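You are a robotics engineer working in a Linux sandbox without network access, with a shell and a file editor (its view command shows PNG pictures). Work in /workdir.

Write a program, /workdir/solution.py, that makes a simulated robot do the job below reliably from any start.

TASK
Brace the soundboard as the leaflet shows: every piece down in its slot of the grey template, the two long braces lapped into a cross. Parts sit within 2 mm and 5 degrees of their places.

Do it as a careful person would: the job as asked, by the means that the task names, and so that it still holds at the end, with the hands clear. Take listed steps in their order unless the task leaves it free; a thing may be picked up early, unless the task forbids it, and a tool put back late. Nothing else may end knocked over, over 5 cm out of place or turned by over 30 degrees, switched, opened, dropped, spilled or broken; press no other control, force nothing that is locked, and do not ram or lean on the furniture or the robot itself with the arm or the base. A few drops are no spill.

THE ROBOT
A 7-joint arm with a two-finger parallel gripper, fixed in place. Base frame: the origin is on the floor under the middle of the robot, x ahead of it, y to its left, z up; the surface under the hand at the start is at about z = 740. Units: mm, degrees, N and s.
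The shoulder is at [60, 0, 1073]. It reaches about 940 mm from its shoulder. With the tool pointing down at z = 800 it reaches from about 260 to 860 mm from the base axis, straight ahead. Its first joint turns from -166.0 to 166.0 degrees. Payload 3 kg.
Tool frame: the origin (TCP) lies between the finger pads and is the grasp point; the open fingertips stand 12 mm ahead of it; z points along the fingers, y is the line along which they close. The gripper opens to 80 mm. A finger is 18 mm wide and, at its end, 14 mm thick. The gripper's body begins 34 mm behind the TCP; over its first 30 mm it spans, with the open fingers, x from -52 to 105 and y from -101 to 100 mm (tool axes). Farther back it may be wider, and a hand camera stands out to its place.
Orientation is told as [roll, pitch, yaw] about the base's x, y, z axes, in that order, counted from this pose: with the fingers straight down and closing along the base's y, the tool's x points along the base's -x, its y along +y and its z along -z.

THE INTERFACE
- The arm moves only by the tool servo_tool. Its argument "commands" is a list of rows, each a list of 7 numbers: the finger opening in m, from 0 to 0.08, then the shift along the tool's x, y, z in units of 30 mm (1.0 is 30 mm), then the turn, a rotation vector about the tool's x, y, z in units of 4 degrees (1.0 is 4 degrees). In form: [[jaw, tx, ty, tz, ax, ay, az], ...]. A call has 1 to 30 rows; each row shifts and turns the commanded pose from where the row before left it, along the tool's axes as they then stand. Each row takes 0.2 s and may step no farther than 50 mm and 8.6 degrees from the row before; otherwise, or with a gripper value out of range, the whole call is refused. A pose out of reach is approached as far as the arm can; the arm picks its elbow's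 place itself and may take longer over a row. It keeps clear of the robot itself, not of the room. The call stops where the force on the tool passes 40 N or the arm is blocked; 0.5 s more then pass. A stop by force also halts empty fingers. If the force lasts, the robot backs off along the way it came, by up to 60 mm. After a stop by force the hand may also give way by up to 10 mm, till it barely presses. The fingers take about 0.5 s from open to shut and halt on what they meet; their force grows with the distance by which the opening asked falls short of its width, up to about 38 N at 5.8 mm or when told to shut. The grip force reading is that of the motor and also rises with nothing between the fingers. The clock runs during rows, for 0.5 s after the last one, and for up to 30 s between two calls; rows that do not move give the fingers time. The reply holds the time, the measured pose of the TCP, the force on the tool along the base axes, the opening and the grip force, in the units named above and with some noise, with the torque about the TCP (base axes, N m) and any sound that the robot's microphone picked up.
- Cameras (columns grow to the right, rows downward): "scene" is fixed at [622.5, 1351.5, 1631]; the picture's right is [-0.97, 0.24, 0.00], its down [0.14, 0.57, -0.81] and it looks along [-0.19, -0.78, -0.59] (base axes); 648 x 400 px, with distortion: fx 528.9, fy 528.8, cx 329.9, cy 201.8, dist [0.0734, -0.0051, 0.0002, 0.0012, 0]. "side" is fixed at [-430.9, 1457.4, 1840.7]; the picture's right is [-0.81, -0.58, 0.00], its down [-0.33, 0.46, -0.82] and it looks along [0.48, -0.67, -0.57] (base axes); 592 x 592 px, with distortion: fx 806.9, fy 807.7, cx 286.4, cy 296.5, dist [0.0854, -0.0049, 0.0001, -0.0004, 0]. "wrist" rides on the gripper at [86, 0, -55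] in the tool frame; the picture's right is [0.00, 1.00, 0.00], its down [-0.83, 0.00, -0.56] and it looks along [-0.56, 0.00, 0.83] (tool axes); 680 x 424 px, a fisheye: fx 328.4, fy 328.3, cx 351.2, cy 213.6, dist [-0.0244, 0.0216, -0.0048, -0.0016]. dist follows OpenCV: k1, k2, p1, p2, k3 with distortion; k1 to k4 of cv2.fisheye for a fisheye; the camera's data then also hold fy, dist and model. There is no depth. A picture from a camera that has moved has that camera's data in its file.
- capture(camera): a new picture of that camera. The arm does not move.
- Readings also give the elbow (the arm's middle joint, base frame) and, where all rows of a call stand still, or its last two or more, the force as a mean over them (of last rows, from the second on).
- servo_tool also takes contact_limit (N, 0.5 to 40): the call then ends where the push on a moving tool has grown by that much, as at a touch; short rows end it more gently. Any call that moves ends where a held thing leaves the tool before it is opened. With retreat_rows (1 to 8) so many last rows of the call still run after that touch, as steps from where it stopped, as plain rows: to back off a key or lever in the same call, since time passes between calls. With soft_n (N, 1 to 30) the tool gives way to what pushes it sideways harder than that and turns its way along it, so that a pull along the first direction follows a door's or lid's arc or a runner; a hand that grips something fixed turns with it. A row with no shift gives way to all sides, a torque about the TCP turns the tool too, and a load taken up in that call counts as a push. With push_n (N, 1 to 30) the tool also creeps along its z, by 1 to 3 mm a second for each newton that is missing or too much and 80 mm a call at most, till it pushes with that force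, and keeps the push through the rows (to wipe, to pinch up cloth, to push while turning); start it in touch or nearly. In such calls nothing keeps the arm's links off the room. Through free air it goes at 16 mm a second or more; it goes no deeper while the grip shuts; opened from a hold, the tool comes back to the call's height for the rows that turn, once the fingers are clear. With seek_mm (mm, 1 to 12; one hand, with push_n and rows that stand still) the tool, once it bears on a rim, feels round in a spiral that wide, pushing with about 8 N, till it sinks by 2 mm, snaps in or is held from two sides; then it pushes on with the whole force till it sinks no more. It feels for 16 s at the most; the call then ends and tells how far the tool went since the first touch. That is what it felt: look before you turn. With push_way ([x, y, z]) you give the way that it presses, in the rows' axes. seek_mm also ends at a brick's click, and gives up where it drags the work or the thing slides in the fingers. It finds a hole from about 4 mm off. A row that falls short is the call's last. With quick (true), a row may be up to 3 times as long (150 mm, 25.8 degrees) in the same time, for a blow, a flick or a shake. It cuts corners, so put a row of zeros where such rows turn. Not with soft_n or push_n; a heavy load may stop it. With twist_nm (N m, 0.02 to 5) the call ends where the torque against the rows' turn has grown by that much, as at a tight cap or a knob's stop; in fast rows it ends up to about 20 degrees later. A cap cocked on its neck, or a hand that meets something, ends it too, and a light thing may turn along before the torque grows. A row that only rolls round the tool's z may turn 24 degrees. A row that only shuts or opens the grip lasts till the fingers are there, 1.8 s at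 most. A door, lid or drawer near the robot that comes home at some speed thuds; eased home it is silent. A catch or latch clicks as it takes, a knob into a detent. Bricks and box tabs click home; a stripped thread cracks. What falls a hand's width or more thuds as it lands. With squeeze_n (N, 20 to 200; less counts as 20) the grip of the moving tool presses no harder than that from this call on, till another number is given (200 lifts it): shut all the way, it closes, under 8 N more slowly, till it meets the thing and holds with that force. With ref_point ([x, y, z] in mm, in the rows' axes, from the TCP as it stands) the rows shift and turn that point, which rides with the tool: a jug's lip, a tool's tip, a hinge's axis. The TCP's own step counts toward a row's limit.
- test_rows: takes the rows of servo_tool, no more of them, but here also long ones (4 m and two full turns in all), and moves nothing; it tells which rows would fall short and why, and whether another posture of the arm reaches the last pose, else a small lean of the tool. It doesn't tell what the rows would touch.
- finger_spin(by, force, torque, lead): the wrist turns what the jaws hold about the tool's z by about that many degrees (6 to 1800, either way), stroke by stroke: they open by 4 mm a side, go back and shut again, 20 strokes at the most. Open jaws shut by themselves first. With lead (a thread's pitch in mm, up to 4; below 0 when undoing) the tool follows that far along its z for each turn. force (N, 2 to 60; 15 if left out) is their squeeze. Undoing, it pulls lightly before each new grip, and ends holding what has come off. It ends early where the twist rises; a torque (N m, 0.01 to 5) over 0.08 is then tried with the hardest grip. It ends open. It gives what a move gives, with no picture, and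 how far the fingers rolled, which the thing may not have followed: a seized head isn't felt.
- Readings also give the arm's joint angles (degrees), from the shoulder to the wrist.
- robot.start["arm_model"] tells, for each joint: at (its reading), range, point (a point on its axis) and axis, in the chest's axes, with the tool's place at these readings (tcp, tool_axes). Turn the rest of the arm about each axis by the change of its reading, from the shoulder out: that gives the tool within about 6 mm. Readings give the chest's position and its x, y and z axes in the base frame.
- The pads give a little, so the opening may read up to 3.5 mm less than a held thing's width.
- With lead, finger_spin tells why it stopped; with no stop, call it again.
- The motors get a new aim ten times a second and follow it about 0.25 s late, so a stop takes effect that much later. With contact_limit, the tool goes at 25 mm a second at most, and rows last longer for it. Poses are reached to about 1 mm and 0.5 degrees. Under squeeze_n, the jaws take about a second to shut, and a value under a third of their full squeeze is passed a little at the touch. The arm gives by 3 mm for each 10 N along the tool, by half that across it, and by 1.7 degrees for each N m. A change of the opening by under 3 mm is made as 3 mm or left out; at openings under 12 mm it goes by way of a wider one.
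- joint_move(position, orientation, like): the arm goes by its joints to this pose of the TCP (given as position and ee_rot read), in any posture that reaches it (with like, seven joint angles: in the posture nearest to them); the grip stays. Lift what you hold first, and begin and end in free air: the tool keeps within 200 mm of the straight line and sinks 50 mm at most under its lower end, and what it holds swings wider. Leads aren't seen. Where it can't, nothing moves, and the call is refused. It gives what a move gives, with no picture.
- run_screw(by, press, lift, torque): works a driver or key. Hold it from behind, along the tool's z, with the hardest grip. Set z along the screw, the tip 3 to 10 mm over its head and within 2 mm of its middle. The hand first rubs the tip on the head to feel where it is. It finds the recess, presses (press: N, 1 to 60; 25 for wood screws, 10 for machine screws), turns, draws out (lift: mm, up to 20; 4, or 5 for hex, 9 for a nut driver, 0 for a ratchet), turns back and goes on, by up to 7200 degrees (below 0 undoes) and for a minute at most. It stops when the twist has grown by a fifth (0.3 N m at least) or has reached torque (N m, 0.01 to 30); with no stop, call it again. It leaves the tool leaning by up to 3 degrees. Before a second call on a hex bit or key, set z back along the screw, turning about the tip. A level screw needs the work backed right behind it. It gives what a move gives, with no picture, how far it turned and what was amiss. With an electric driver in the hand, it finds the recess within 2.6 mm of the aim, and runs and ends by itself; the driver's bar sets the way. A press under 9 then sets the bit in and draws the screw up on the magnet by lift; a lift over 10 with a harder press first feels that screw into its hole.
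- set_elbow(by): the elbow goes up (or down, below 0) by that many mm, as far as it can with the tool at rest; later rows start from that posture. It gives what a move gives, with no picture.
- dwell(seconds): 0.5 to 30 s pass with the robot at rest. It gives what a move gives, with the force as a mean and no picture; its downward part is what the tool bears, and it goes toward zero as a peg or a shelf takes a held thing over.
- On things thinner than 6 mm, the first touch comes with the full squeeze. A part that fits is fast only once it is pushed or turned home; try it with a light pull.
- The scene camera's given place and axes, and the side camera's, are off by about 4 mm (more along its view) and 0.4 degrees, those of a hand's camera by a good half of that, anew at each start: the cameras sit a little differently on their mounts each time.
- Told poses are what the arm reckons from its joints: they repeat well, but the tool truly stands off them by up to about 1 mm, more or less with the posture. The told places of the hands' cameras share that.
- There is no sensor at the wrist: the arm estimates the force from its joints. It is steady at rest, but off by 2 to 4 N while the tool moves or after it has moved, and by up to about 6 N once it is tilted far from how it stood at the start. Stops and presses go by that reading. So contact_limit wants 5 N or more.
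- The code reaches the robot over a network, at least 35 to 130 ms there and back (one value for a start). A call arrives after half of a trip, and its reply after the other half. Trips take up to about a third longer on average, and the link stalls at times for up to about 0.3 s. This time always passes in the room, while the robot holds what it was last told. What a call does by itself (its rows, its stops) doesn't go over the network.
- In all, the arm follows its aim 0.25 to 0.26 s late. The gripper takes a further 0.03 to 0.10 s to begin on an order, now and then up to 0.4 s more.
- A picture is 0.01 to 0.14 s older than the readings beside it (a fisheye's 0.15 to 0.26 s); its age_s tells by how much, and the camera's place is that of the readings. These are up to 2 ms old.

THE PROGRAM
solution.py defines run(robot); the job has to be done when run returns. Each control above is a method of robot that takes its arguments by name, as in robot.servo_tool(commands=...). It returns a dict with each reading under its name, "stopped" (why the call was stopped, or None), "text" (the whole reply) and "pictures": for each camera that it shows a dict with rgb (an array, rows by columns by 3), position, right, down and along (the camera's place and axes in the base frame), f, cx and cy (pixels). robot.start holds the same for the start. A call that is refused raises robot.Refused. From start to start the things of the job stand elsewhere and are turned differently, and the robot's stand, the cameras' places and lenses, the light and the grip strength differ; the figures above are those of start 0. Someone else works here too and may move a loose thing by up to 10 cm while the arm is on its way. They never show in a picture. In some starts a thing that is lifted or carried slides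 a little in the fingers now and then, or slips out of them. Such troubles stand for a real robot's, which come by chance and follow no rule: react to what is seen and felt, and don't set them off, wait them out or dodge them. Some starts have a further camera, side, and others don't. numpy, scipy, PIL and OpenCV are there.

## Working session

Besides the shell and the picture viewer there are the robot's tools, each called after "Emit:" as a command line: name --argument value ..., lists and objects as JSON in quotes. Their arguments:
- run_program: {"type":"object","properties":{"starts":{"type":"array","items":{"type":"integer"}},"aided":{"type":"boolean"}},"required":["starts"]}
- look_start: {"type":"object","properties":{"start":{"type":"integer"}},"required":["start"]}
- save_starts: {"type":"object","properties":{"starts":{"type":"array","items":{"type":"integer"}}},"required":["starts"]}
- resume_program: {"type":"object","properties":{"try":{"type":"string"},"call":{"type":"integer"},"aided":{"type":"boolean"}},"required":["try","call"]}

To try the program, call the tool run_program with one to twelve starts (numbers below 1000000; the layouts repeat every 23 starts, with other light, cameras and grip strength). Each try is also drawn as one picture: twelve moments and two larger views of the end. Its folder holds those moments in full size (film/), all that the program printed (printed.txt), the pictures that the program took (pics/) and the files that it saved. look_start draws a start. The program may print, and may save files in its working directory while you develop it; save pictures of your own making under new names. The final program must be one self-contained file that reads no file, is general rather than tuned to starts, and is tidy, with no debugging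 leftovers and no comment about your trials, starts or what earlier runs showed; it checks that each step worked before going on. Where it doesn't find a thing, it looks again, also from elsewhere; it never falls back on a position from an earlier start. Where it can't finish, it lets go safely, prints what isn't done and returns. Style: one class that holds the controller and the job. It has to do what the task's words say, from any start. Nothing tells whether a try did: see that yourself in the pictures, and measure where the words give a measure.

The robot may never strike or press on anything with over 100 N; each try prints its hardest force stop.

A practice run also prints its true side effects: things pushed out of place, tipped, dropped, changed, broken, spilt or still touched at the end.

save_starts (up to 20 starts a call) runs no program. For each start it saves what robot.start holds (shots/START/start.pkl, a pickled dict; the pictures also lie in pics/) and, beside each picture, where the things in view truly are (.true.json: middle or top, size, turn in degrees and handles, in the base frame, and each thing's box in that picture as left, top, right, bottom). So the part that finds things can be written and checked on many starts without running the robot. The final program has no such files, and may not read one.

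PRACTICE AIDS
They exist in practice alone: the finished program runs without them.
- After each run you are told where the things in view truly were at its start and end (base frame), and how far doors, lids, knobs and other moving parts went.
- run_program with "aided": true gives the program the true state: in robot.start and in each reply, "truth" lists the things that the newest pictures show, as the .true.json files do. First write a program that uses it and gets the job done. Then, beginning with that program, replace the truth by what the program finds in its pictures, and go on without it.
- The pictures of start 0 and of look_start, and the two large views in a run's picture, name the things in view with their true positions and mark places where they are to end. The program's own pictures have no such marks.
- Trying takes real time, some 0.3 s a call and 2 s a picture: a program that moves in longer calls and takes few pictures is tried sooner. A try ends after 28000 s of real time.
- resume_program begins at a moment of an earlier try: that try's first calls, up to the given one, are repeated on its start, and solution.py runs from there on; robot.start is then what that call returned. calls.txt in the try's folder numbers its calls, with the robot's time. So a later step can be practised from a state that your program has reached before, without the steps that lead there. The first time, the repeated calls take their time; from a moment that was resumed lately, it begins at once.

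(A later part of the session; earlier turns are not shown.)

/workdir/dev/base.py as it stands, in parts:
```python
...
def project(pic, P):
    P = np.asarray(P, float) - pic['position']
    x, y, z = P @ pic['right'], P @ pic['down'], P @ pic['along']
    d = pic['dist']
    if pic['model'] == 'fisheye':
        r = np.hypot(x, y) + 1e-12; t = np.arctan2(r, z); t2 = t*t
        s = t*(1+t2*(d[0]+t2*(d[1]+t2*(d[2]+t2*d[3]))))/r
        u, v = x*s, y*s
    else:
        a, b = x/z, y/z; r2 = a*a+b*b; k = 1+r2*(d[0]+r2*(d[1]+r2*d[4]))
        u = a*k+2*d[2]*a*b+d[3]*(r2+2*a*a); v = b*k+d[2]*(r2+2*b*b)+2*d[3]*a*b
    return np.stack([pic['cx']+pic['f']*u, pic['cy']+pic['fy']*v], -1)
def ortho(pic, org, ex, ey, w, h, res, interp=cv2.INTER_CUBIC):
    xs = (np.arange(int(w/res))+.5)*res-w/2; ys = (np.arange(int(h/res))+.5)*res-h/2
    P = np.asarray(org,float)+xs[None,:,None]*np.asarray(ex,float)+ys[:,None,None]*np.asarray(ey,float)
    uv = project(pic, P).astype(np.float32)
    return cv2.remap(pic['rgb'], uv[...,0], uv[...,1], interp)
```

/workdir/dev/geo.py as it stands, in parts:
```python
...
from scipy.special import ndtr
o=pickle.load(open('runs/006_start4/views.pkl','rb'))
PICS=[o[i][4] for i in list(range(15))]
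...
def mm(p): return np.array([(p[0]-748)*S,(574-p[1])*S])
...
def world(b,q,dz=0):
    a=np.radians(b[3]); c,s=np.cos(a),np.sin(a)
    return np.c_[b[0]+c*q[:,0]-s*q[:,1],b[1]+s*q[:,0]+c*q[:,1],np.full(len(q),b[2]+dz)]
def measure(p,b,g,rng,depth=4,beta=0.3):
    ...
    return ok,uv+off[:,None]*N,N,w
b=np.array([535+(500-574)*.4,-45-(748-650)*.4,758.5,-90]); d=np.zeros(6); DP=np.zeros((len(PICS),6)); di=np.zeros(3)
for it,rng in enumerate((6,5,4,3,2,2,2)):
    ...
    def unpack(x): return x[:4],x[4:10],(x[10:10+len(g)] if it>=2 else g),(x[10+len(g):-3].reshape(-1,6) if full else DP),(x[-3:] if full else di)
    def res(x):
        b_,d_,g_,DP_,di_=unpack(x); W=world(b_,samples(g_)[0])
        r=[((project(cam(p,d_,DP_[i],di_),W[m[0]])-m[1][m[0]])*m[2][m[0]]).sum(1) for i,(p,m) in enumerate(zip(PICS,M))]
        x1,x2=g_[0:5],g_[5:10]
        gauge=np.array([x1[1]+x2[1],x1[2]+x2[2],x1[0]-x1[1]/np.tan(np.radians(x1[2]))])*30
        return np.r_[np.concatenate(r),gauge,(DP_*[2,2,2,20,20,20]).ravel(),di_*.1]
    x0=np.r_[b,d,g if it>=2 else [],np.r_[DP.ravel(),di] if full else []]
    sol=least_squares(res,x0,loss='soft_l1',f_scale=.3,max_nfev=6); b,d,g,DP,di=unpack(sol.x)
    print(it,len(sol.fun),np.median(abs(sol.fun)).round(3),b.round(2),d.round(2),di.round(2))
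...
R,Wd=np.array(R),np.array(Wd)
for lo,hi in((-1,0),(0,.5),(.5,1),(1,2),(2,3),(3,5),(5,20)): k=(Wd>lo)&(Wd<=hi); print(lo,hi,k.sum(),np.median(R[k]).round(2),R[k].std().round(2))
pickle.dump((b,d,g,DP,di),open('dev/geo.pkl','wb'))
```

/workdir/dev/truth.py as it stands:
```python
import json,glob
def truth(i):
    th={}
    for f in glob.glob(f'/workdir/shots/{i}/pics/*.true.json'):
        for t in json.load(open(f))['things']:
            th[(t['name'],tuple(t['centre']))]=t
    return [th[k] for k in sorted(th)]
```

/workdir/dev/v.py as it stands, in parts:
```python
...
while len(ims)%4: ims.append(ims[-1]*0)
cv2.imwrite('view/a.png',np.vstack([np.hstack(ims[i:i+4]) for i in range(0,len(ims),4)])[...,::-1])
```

```bash
cd /workdir; cat >> dev/base.py <<'EOF'
def gn(res,x,scale=.3,n=3,eps=1e-3,nrob=None):
    x=np.array(x,float)
    for _ in range(n):
        r=res(x); J=np.stack([(res(x+eps*e)-r)/eps for e in np.eye(len(x))],1)
        dx=np.zeros(len(x))
        for _ in range(6):
            rr=r+J@dx; s=max(scale,1.5*np.median(abs(rr))); w=1/(1+(rr/s/2)**2)
            if nrob is not None: w[len(w)-nrob:]=1
            dx=-np.linalg.solve(J.T@(J*w[:,None])+1e-6*np.eye(len(x)),J.T@(w*r))
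        x+=dx
    return x,res(x)
EOF
python3 - <<'EOF'
s=open('dev/geo.py').read()
s=s.replace("sol=least_squares(res,x0,loss='soft_l1',f_scale=.3,max_nfev=6); b,d,g,DP,di=unpack(sol.x)","x,fun=gn(res,x0,n=2,nrob=6+DP.size); b,d,g,DP,di=unpack(x)").replace('sol.fun','fun').replace(",(5,20))",")")
open('dev/geo.py','w').write(s)
EOF
time python3 dev/geo.py
```

```text
0 21543 0.481 [505.17 -83.8  757.9  -90.07] [-1.67 -1.11  1.42  0.02  0.02  0.05] [0. 0. 0.]
1 21489 0.481 [505.16 -83.8  757.86 -90.07] [-1.7  -1.12  1.46  0.02  0.02  0.05] [0. 0. 0.]
2 21488 0.264 [505.03 -84.31 757.49 -89.93] [-1.77 -1.53  2.41 -0.04  0.04  0.07] [0. 0. 0.]
3 21477 0.149 [504.99 -84.41 758.93 -89.95] [-1.81 -1.22  1.23 -0.06  0.06  0.1 ] [-0.41  0.08 -0.13]
4 21480 0.149 [504.99 -84.41 758.92 -89.95] [-1.81 -1.23  1.24 -0.07  0.05  0.1 ] [-0.41  0.06 -0.12]
5 21480 0.149 [504.99 -84.41 758.92 -89.95] [-1.81 -1.23  1.24 -0.07  0.05  0.1 ] [-0.41  0.06 -0.12]
6 21480 0.149 [504.99 -84.41 758.92 -89.95] [-1.81 -1.23  1.24 -0.07  0.05  0.1 ] [-0.41  0.06 -0.12]
x1 [-24.79 -24.79  45.   281.25   7.73]
x2 [-24.78  24.78 -45.   281.22   7.79]
lt [-125.08    5.04  -75.99  161.18    7.79]
st [-163.15   -5.    -75.97  121.27    7.83]
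f1 [-56.59 101.81  44.97  43.1    7.71]
f2 [-28.3   73.53  44.99  43.05   7.74]
f3 [ -56.6  -101.85  -44.98   43.13    7.79]
f4 [-28.32 -73.51 -45.02  43.03   7.74]
f5 [92.   52.98 -0.02 43.    7.73]
f6 [ 91.96 -53.01  -0.    43.07   7.79]
th [126.97  -0.01  89.97 181.13  11.91]
gr [156.7   -0.05  89.93 101.21  19.11]
tb [-200.2    -0.02   90.03   53.26   14.84]
[ -86.57  -55.48   64.48  -78.73   41.24   12.   -100.07  -42.     69.98   38.99]
DP std [0.237 0.201 0.318 0.03  0.024 0.031] [0.52 0.62 0.55 0.09 0.06 0.1 ]
-1 0 10039 0.02 0.39
0 0.5 1214 -0.01 0.2
0.5 1 847 -0.14 0.23
1 2 2702 -0.18 0.17
2 3 3066 -0.01 0.15
3 5 3480 0.13 0.15
real	0m11.214s
user	0m13.441s
sys	0m0.387s
```

```bash
cd /workdir; cat >> dev/base.py <<'EOF'
def cam(p,d):
    q=dict(p); R=np.c_[p['right'],p['down'],p['along']]
    q['position']=p['position']+R@d[:3]; R=R@Rot.from_rotvec(d[3:],degrees=True).as_matrix()
    q['right'],q['down'],q['along']=R.T; return q
EOF
cat > dev/prof.py <<'EOF'
from base import *
o=pickle.load(open('runs/006_start4/views.pkl','rb')); b,d,g,DP,di=pickle.load(open('dev/geo.pkl','rb'))
rows=[]
for i,c,yaw,W,s0 in ((15,(509,195),1,7,-70),(17,(509,195),1,7,70),(20,(475,-551),176,7,-70),(21,(475,-551),176,7,70),(24,(711,-219),-96,11,-35),(26,(711,-219),-96,11,35),(33,(703,386),161,7,0),(35,(550,321),-45,7,0),(44,(596,-413),-27,30,0)):
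    p=cam(o[i][4],d); a=np.radians(yaw); e=np.array([np.cos(a),np.sin(a),0]); n=np.array([-e[1],e[0],0]); c=np.array([*c,740.])
    n*=np.sign((p['position']-c)@n)
    im=ortho(p,c+n*W/2+e*s0+[0,0,9],e,[0,0,-1],160,26,0.125); im=np.clip(im*1.5,0,255).astype(np.uint8)
    for x in range(-80,81,5):
        X=int((x+80)*8)
        if (x+s0)%10==0:
            for z in (0,4,8,12,16): cv2.circle(im,(X,int((22-z)*8)),1,(255,0,0),-1)
            cv2.putText(im,str(x+s0),(X-12,203),0,.4,(255,255,0),1)
    rows.append(im)
cv2.imwrite('view/a.png',np.vstack(rows)[...,::-1])
EOF
python3 dev/prof.py
```

```text
(no output)
```

View /workdir/view/a.png

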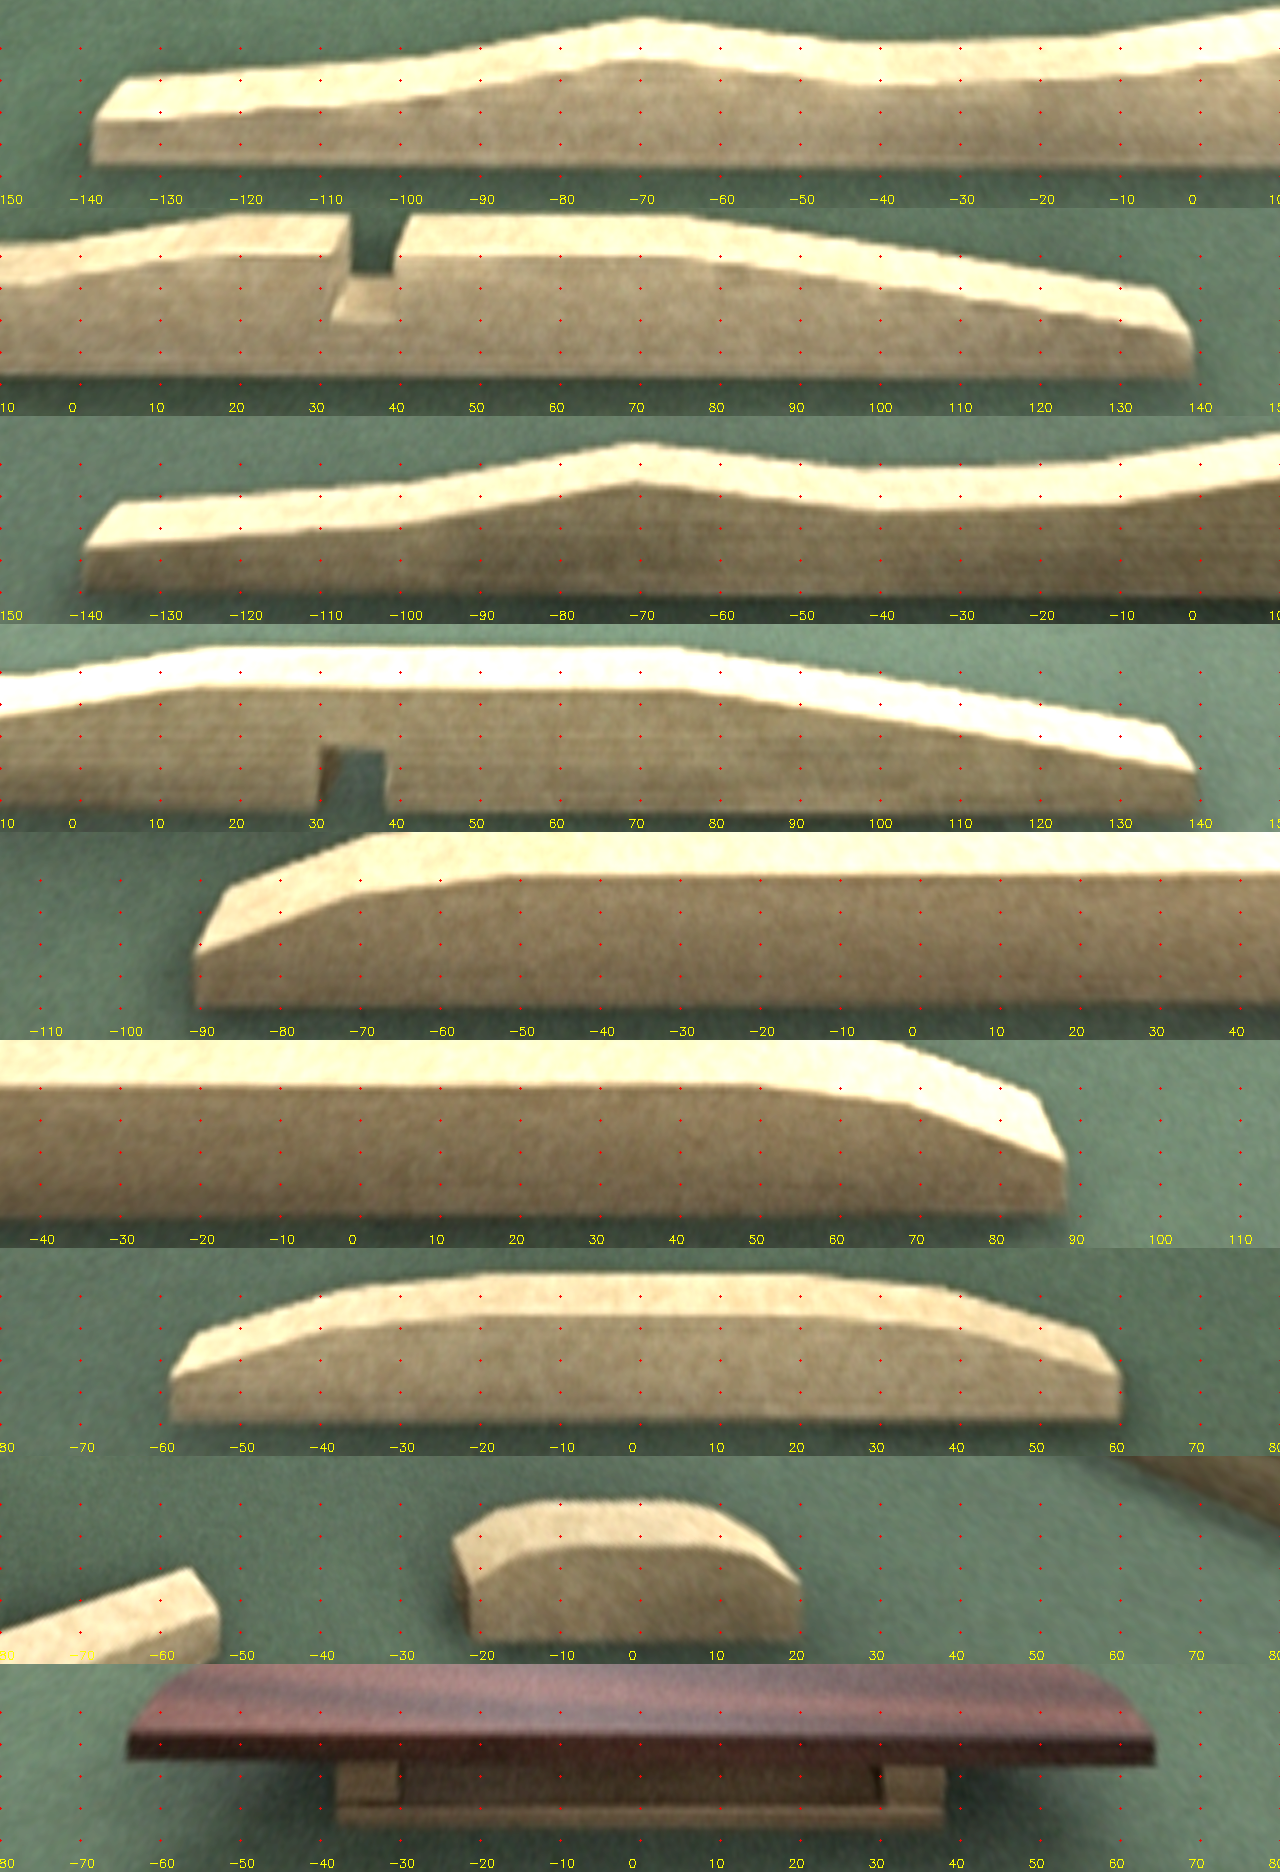

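```bash
cd /workdir; cat > dev/col.py <<'EOF'
from base import *
from truth import truth
np.set_printoptions(precision=2,suppress=True,linewidth=160)
for i in range(0,40,2):
    s=pickle.load(open(f'shots/{i}/start.pkl','rb')); T=truth(i); line=f'{i:2d}'
    for c in ('wrist','scene'):
        im=cv2.GaussianBlur(s['pictures'][c]['rgb'].astype(np.float32),(0,0),1.5)+4
        a=np.log(im[...,0]/im[...,1]); b=np.log(im[...,2]/im[...,1]); ok=(im.mean(-1)>35)&(a<-.12)&(b<-.1)
        raw=s['pictures'][c]['rgb'].astype(np.float32); nz=np.median(abs(raw-cv2.GaussianBlur(raw,(0,0),1.5))[ok])
        line+=f' {c} mat {np.median(im[ok],0).round()} {np.median(a[ok]):.2f} {np.median(b[ok]):.2f} nz {nz:.1f}'
    p=s['pictures']['wrist']; line+=f" c {p['cx']} {p['cy']} {p['dist'][0]}"
    print(line)
o2=pickle.load(open('runs/003_start4/leaf.pkl','rb')); b,d,g,DP,di=pickle.load(open('dev/geo.pkl','rb'))
def leaf(p,c,yaw):
    a=np.radians(yaw); e=np.array([np.cos(a),np.sin(a),0]); n=np.array([-e[1],e[0],0]); c=np.array([*c,740.]); im=p['rgb'].copy()
    V=lambda x,y,z:c+e*x+n*y+[0,0,z]
    L=[(V(-210,-96,0),V(210,-96,0)),(V(-210,43,264),V(210,43,264))]+[(V(s,-96,0),V(s,43,264)) for s in(-210,210)]+[(V(s,96,0),V(s,43,264)) for s in(-210,210)]
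    for A,B in L:
        for u in project(p,np.linspace(A,B,30)): cv2.circle(im,tuple(int(x) for x in u),1,(255,0,0),-1)
    return im
s=pickle.load(open('shots/4/start.pkl','rb')); s2=pickle.load(open('shots/3/start.pkl','rb'))
ims=[leaf(cam(o2[0]['pictures']['wrist'],d),(867,-51),-98),cv2.resize(leaf(s2['pictures']['scene'],(646,623),-45),(680,424))]
cv2.imwrite('view/a.png',np.hstack(ims)[...,::-1])
EOF
python3 dev/col.py
```

```text
 0 wrist mat [106. 126. 104.] -0.17 -0.19 nz 1.0 scene mat [ 91. 108.  89.] -0.17 -0.19 nz 1.3 c 351.2 213.6 -0.0244
 2 wrist mat [78. 89. 70.] -0.14 -0.24 nz 0.7 scene mat [68. 82. 69.] -0.20 -0.17 nz 0.8 c 351.2 213.6 -0.0244
 4 wrist mat [71. 86. 71.] -0.18 -0.19 nz 1.0 scene mat [55. 72. 63.] -0.28 -0.14 nz 0.6 c 351.2 213.6 -0.0244
 6 wrist mat [78. 93. 77.] -0.18 -0.20 nz 0.7 scene mat [52. 63. 52.] -0.17 -0.19 nz 0.8 c 351.2 213.6 -0.0244
 8 wrist mat [66. 82. 70.] -0.21 -0.17 nz 1.1 scene mat [62. 71. 56.] -0.13 -0.23 nz 0.8 c 351.2 213.6 -0.0244
10 wrist mat [79. 94. 75.] -0.18 -0.24 nz 1.5 scene mat [65. 76. 60.] -0.16 -0.24 nz 0.8 c 351.2 213.6 -0.0244
12 wrist mat [100. 119. 102.] -0.18 -0.15 nz 0.6 scene mat [71. 85. 71.] -0.16 -0.18 nz 1.2 c 351.2 213.6 -0.0244
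14 wrist mat [105. 122.  97.] -0.14 -0.23 nz 0.6 scene mat [77. 89. 70.] -0.14 -0.24 nz 1.1 c 351.2 213.6 -0.0244
16 wrist mat [113. 129. 114.] -0.13 -0.11 nz 16.1 scene mat [71. 81. 66.] -0.13 -0.21 nz 0.5 c 351.2 213.6 -0.0244
18 wrist mat [ 77. 110.  99.] -0.34 -0.11 nz 0.7 scene mat [54. 63. 48.] -0.15 -0.26 nz 1.1 c 351.2 213.6 -0.0244
20 wrist mat [82. 97. 81.] -0.17 -0.19 nz 1.3 scene mat [50. 57. 46.] -0.13 -0.20 nz 0.5 c 351.2 213.6 -0.0244
22 wrist mat [ 85. 105.  87.] -0.21 -0.19 nz 0.6 scene mat [51. 61. 48.] -0.17 -0.24 nz 0.6 c 351.2 213.6 -0.0244
24 wrist mat [83. 96. 78.] -0.14 -0.21 nz 1.4 scene mat [56. 64. 52.] -0.13 -0.21 nz 1.3 c 351.2 213.6 -0.0244
26 wrist mat [70. 84. 71.] -0.18 -0.17 nz 1.1 scene mat [56. 65. 51.] -0.15 -0.23 nz 0.9 c 351.2 213.6 -0.0244
28 wrist mat [ 91. 104.  81.] -0.13 -0.25 nz 1.1 scene mat [73. 83. 66.] -0.13 -0.24 nz 0.7 c 351.2 213.6 -0.0244
30 wrist mat [ 95. 110.  90.] -0.15 -0.21 nz 1.2 scene mat [70. 81. 64.] -0.13 -0.23 nz 0.6 c 351.2 213.6 -0.0244
32 wrist mat [83. 97. 79.] -0.15 -0.20 nz 0.8 scene mat [63. 73. 62.] -0.16 -0.16 nz 0.8 c 351.2 213.6 -0.0244
34 wrist mat [85. 99. 82.] -0.15 -0.19 nz 0.9 scene mat [68. 83. 72.] -0.19 -0.14 nz 0.7 c 351.2 213.6 -0.0244
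36 wrist mat [104. 121. 103.] -0.15 -0.16 nz 1.5 scene mat [66. 77. 65.] -0.16 -0.17 nz 0.6 c 351.2 213.6 -0.0244
38 wrist mat [106. 121.  98.] -0.13 -0.22 nz 0.9 scene mat [ 92. 109.  92.] -0.16 -0.16 nz 0.9 c 351.2 213.6 -0.0244
```

View /workdir/view/a.png

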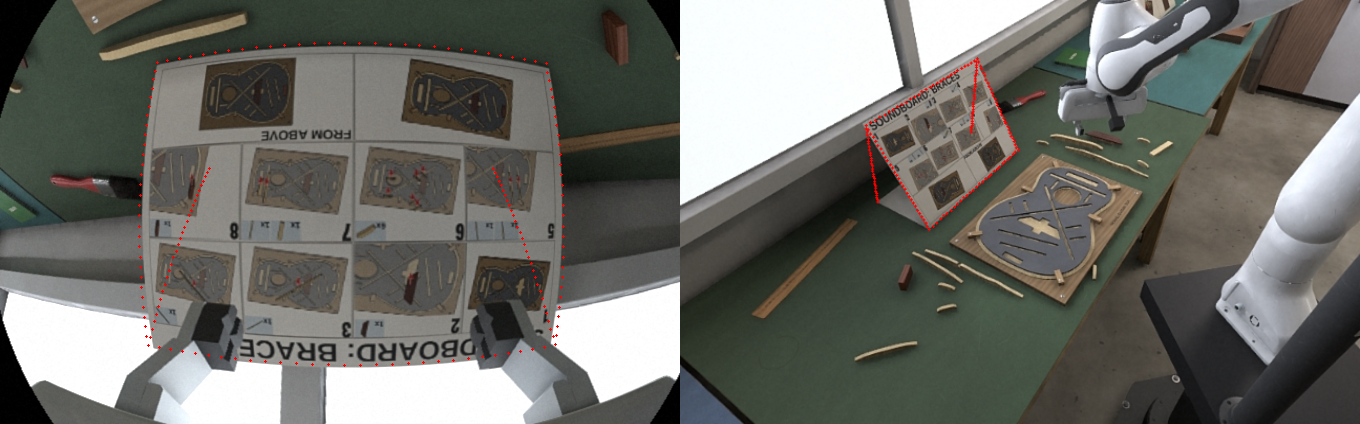

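```bash
cd /workdir; cat > dev/col.py <<'EOF'
from base import *
from truth import truth
np.set_printoptions(precision=2,suppress=True,linewidth=160)
o=pickle.load(open('runs/006_start4/views.pkl','rb'))
def px(i,x,y):
    c=o[i][4]['rgb'][y-1:y+2,x-1:x+2].reshape(-1,3).mean(0); return f'{c.round()} {np.log(c[0]/c[1]):.2f} {np.log(c[2]/c[1]):.2f}'
print('mat',px(33,351,120),'\nside',px(33,351,203),'\ntop',px(33,351,218),'\ntail',px(42,351,215),'\nplate',px(45,351,213),px(44,351,220),'\ntempl',px(28,200,180),'\nboard',px(24,300,110),'\nleaf',px(24,260,300),'\nfloor',px(38,400,100),px(39,410,150))
ims=[]
for i in (0,16,3,14,18,36):
    s=pickle.load(open(f'shots/{i}/start.pkl','rb')); rgb=s['pictures']['wrist']['rgb']
    im=cv2.GaussianBlur(rgb.astype(np.float32),(0,0),1)+4
    a=np.log(im[...,0]/im[...,1]); b=np.log(im[...,2]/im[...,1])
    g=lambda v:cv2.cvtColor(np.clip(128+v*400,0,255).astype(np.uint8),cv2.COLOR_GRAY2RGB)
    ims.append(cv2.resize(np.hstack([rgb,g(a),g(b)]),None,fx=.6,fy=.6,interpolation=cv2.INTER_AREA))
cv2.imwrite('view/a.png',np.vstack(ims[:4])[...,::-1])
EOF
python3 dev/col.py
```

```text
mat [53. 67. 53.] -0.23 -0.23 
side [101.  90.  70.] 0.11 -0.25 
top [110. 100.  75.] 0.10 -0.28 
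tail [84. 57. 47.] 0.40 -0.19 
plate [90. 65. 61.] 0.33 -0.06 [112.  92.  91.] 0.20 -0.01 
templ [74. 77. 82.] -0.03 0.07 
board [122. 102.  78.] 0.18 -0.26 
leaf [184. 178. 171.] 0.03 -0.04 
floor [161. 147. 114.] 0.09 -0.25 [76. 68. 54.] 0.11 -0.23
```

View /workdir/view/a.png

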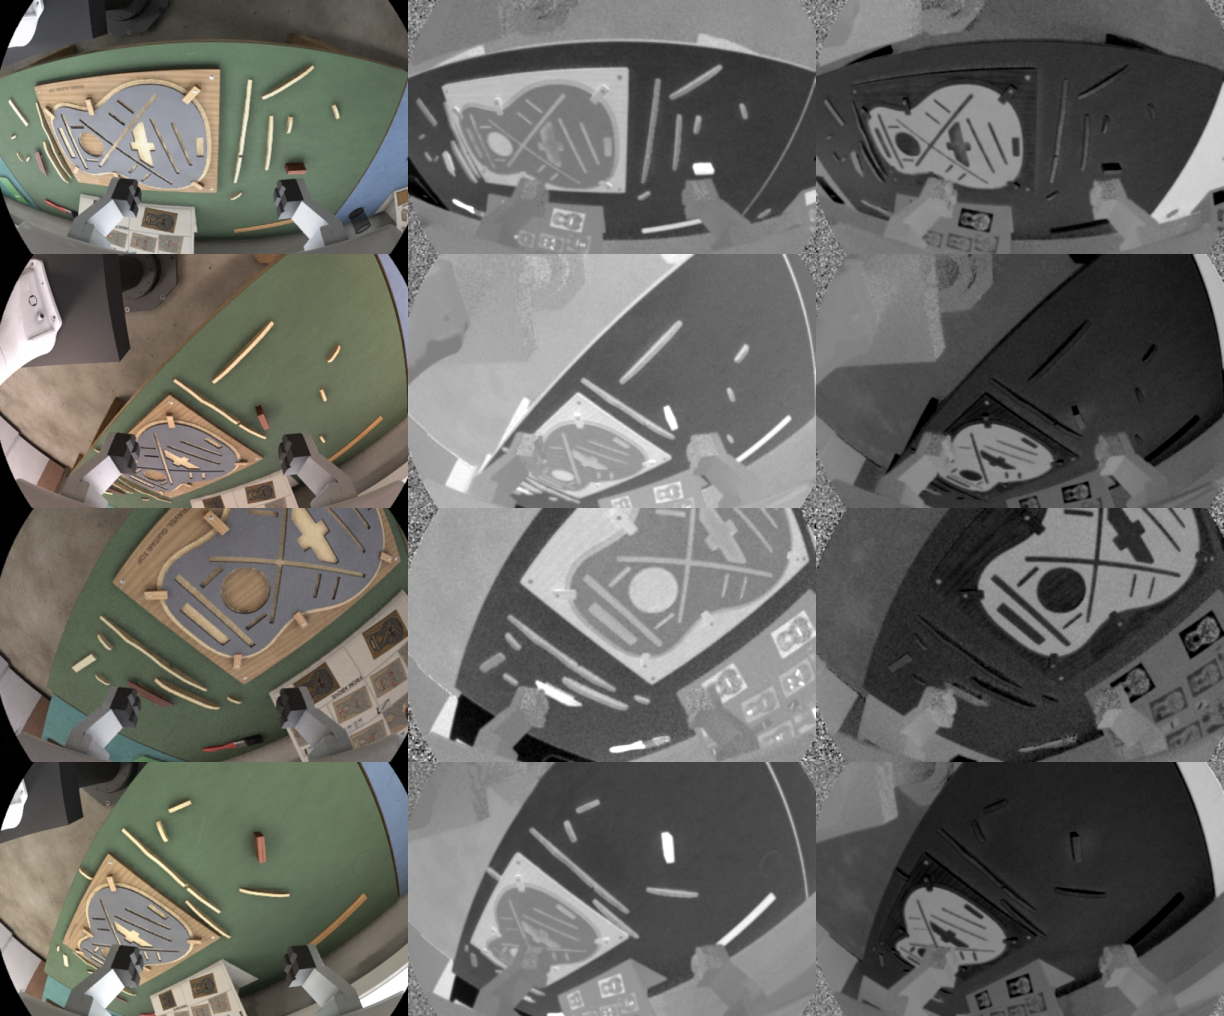

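```bash
cd /workdir; cat > dev/outline.py <<'EOF'
src=open('dev/geo.py').read().split("b=np.array([535")[0]; exec(src)
from scipy.interpolate import CubicSpline
b,d,g,DP,di=pickle.load(open('dev/geo.pkl','rb'))
px=[(203,574),(207,480),(228,380),(285,295),(370,237),(490,211),(610,232),(700,280),(780,325),(850,338),(930,322),(1040,302),(1130,325),(1188,390),(1211,480),(1217,574)]
C=np.array([mm(p) for p in px]); C[[0,-1],1]=0
def curve(C,n=14):
    P=np.vstack([C[:0:-1]*[1,-1],C])[::-1]
    sp=CubicSpline(np.arange(len(P)),P,bc_type='periodic'); t=np.arange(0,len(P)-1,1/n); e=sp(t,1); e/=np.linalg.norm(e,axis=1)[:,None]
    return sp(t),e,np.c_[e[:,1],-e[:,0]]
def mk(x):
    c=np.r_[x[0],0,x[1:-1],x[-1],0].reshape(-1,2); return c
x=np.r_[C[0,0],C[1:-1].ravel(),C[-1,0]]; x00=x.copy()
samples=lambda x:curve(mk(x))
CP=[cam(p,d,DP[i],di) for i,p in enumerate(PICS)]
for rng in(6,4,3,2,2):
    M=[measure(p,b,x,rng) for p in CP]
    def res(x):
        W=world(b,samples(x)[0]); return np.r_[np.concatenate([((project(p,W[m[0]])-m[1][m[0]])*m[2][m[0]]).sum(1) for p,m in zip(CP,M)]),(x-x00)*.1]
    x,f=gn(res,x,nrob=len(x)); print(len(f),np.median(abs(f)),np.percentile(abs(f),90))
print([tuple(r) for r in mk(x).round(1).tolist()])
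a=np.radians(b[3]); ex=np.array([np.cos(a),np.sin(a),0]); ey=np.array([-ex[1],ex[0],0])
im=ortho(CP[0],np.array([b[0],b[1],752])+ex*-15,ex,-ey,480,360,.5); im=np.clip(im*1.4,0,255).astype(np.uint8)
for u in range(-250,226,25): cv2.putText(im,str(u),(int((u+15)*2+480)-10,14),0,.35,(255,255,0)); cv2.line(im,(int((u+15)*2+480),18),(int((u+15)*2+480),40),(255,0,0))
for v in range(-175,176,25): cv2.putText(im,str(v),(2,360-v*2),0,.35,(255,255,0)); cv2.line(im,(25,360-v*2),(45,360-v*2),(255,0,0))
cv2.imwrite('view/a.png',im[...,::-1])
EOF
python3 dev/outline.py
```

```text
3351 0.7418062171613643 3.193672277068038
3366 0.5929823293816623 2.6639723204825185
3215 0.5680982041702903 2.4804256254032944
3255 0.5497651288375127 2.000995926871332
3148 0.551657807510777 1.8498704876295917
[(-215.1, 0.0), (-213.6, 45.7), (-204.8, 79.8), (-184.5, 113.1), (-146.0, 138.7), (-96.7, 145.9), (-47.0, 133.7), (-0.5, 106.8), (21.7, 96.2), (29.8, 93.4), (63.0, 96.0), (108.1, 107.3), (152.3, 97.6), (176.8, 70.5), (182.5, 56.8), (184.0, 0.0)]
```

View /workdir/view/a.png

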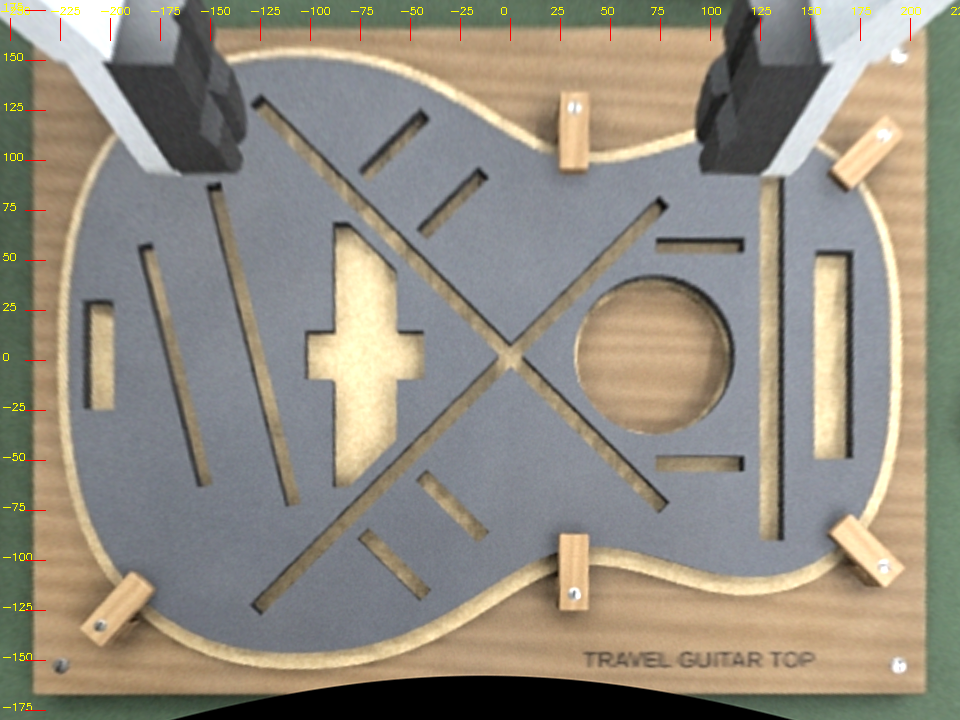

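```bash
cd /workdir; python3 - <<'EOF'
s=open('dev/outline.py').read()
a=s.index('x=np.r_[C[0,0]'); b=s.index('a=np.radians(b[3])')
s=s[:a]+'''
q0=curve(C)[0]; q0=q0[q0[:,1]>=0]; th=np.degrees(np.arctan2(q0[:,1],q0[:,0])); k=np.argsort(th)
A=np.arange(0,181,5.); x=np.interp(A,th[k],np.hypot(*q0.T)[k])
CL=np.array([(31,97),(168,88),(-186,112)])
t=np.arange(0,360,1.)
def samples(x):
    sp=CubicSpline(np.r_[A,360-A[-2::-1]],np.r_[x,x[-2::-1]],bc_type='periodic')
    f=lambda t:sp(t)[:,None]*np.c_[np.cos(np.radians(t)),np.sin(np.radians(t))]
    e=f(t+.01)-f(t); e/=np.linalg.norm(e,axis=1)[:,None]
    return f(t),e,np.c_[e[:,1],-e[:,0]]
q=samples(x)[0]; free=np.linalg.norm(np.c_[q[:,0],abs(q[:,1])][:,None]-CL,axis=2).min(1)>13
CP=[cam(p,d,DP[i],di) for i,p in enumerate(PICS)]
for rng in(6,4,3,2,2):
    M=[measure(p,b,x,rng) for p in CP]; M=[(m[0]&free,)+m[1:] for m in M]
    def res(x):
        W=world(b,samples(x)[0]); return np.r_[np.concatenate([((project(p,W[m[0]])-m[1][m[0]])*m[2][m[0]]).sum(1) for p,m in zip(CP,M)]),np.diff(x,3)*.1]
    x,f=gn(res,x,nrob=len(x)-3); print(len(f),np.median(abs(f)),np.percentile(abs(f),90))
print(x.round(1).tolist())
q,e,n=samples(x); W=world(b,q); R=np.full((len(CP),360),np.nan)
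for i,(p,m) in enumerate(zip(CP,M)):
    sc=((project(p,world(b,q+n))-project(p,W))*m[2]).sum(1); R[i,m[0]]=(((m[1]-project(p,W))*m[2]).sum(1)/sc)[m[0]]
import warnings; warnings.simplefilter('ignore')
print(np.nanmedian(R,0)[::3].round(1).tolist())
'''
open('dev/outline.py','w').write(s)
EOF
python3 dev/outline.py
```

```text
2677 0.6877858176392218 2.55866993938799
2670 0.6497094812139181 2.4392699742715713
2670 0.6130814481859795 2.2071677297898273
2667 0.579715843957956 1.7559056792078622
2666 0.5615906825680467 1.689051540835655
[183.9, 185.0, 185.8, 187.0, 187.3, 186.9, 184.4, 177.2, 166.2, 151.6, 133.8, 118.8, 109.0, 102.9, 98.8, 98.2, 99.6, 102.2, 106.4, 112.9, 121.4, 131.3, 142.7, 154.3, 165.5, 176.9, 188.0, 198.3, 206.8, 213.4, 217.4, 219.0, 219.2, 218.4, 216.9, 215.7, 215.0]
[-0.3, -0.2, 0.7, 0.0, -0.2, -0.2, -0.3, -0.3, nan, nan, nan, -0.5, -0.6, -0.6, -0.4, -0.3, -0.3, -0.2, -0.3, -0.6, -0.1, -0.1, nan, nan, nan, nan, nan, -0.2, -0.1, -0.1, -0.5, -0.5, -0.6, -0.3, -0.2, -0.6, -0.1, -0.3, -0.3, -0.4, -0.4, 0.3, -0.8, -0.7, -0.0, -0.3, -0.3, -0.2, -0.4, nan, nan, 0.0, -0.1, 0.1, 0.0, 0.2, -0.1, -0.2, -0.1, -0.1, -0.2, 0.1, 0.1, -0.3, 0.7, 0.2, -0.2, -0.8, 0.2, 0.2, nan, nan, 0.1, 0.1, -0.0, 0.2, 0.1, 0.1, -0.0, 0.0, 0.1, 0.0, 0.0, -0.0, 0.1, -0.1, 0.2, 0.1, 0.3, 0.1, 0.3, 0.1, -0.0, 0.0, nan, nan, nan, nan, nan, 0.0, -0.1, 0.3, 0.0, 0.3, 0.2, 0.2, 0.1, 0.2, 0.1, 0.4, nan, nan, nan, -0.1, 0.1, 0.0, 0.2, -0.3, -0.5, -0.3]
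```

```bash
cd /workdir; ls; ls dev runs view | head -100; cat dev/base.py; cat dev/truth.py
```

```text
dev
pics
runs
shots
solution.py
start0
view
dev:
base.py
col.py
geo.pkl
geo.py
leaf.py
outline.py
prof.py
sweep.py
truth.py
v.py

runs:
003_start4
004_start4
005_start4
006_start4

view:
a.png
b.png
w0.png
w12.png
w18.png
w6.png
import numpy as np, cv2, pickle, json
from scipy.spatial.transform import Rotation as Rot
R0 = np.diag([-1., 1., -1.])
def rmat(rpy): return Rot.from_euler('xyz', rpy, degrees=True).as_matrix() @ R0
def rpy(R): return Rot.from_matrix(R @ R0).as_euler('xyz', degrees=True)
CAMP = np.array([86., 0, -55]); CAMA = np.array([-0.56, 0, 0.83]); CAMA/=np.linalg.norm(CAMA)
def project(pic, P):
    P = np.asarray(P, float) - pic['position']
    x, y, z = P @ pic['right'], P @ pic['down'], P @ pic['along']
    d = pic['dist']
    if pic['model'] == 'fisheye':
        r = np.hypot(x, y) + 1e-12; t = np.arctan2(r, z); t2 = t*t
        s = t*(1+t2*(d[0]+t2*(d[1]+t2*(d[2]+t2*d[3]))))/r
        u, v = x*s, y*s
    else:
        a, b = x/z, y/z; r2 = a*a+b*b; k = 1+r2*(d[0]+r2*(d[1]+r2*d[4]))
        u = a*k+2*d[2]*a*b+d[3]*(r2+2*a*a); v = b*k+d[2]*(r2+2*b*b)+2*d[3]*a*b
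    return np.stack([pic['cx']+pic['f']*u, pic['cy']+pic['fy']*v], -1)
def ortho(pic, org, ex, ey, w, h, res, interp=cv2.INTER_CUBIC):
    xs = (np.arange(int(w/res))+.5)*res-w/2; ys = (np.arange(int(h/res))+.5)*res-h/2
    P = np.asarray(org,float)+xs[None,:,None]*np.asarray(ex,float)+ys[:,None,None]*np.asarray(ey,float)
    uv = project(pic, P).astype(np.float32)
    return cv2.remap(pic['rgb'], uv[...,0], uv[...,1], interp)
def gn(res,x,scale=.3,n=3,eps=1e-3,nrob=None):
    x=np.array(x,float)
    for _ in range(n):
        r=res(x); J=np.stack([(res(x+eps*e)-r)/eps for e in np.eye(len(x))],1)
        dx=np.zeros(len(x))
        for _ in range(6):
            rr=r+J@dx; s=max(scale,1.5*np.median(abs(rr))); w=1/(1+(rr/s/2)**2)
            if nrob is not None: w[len(w)-nrob:]=1
            dx=-np.linalg.solve(J.T@(J*w[:,None])+1e-6*np.eye(len(x)),J.T@(w*r))
        x+=dx
    return x,res(x)
def cam(p,d):
    q=dict(p); R=np.c_[p['right'],p['down'],p['along']]
    q['position']=p['position']+R@d[:3]; R=R@Rot.from_rotvec(d[3:],degrees=True).as_matrix()
    q['right'],q['down'],q['along']=R.T; return q
import json,glob
def truth(i):
    th={}
    for f in glob.glob(f'/workdir/shots/{i}/pics/*.true.json'):
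        for t in json.load(open(f))['things']:
            th[(t['name'],tuple(t['centre']))]=t
    return [th[k] for k in sorted(th)]
```

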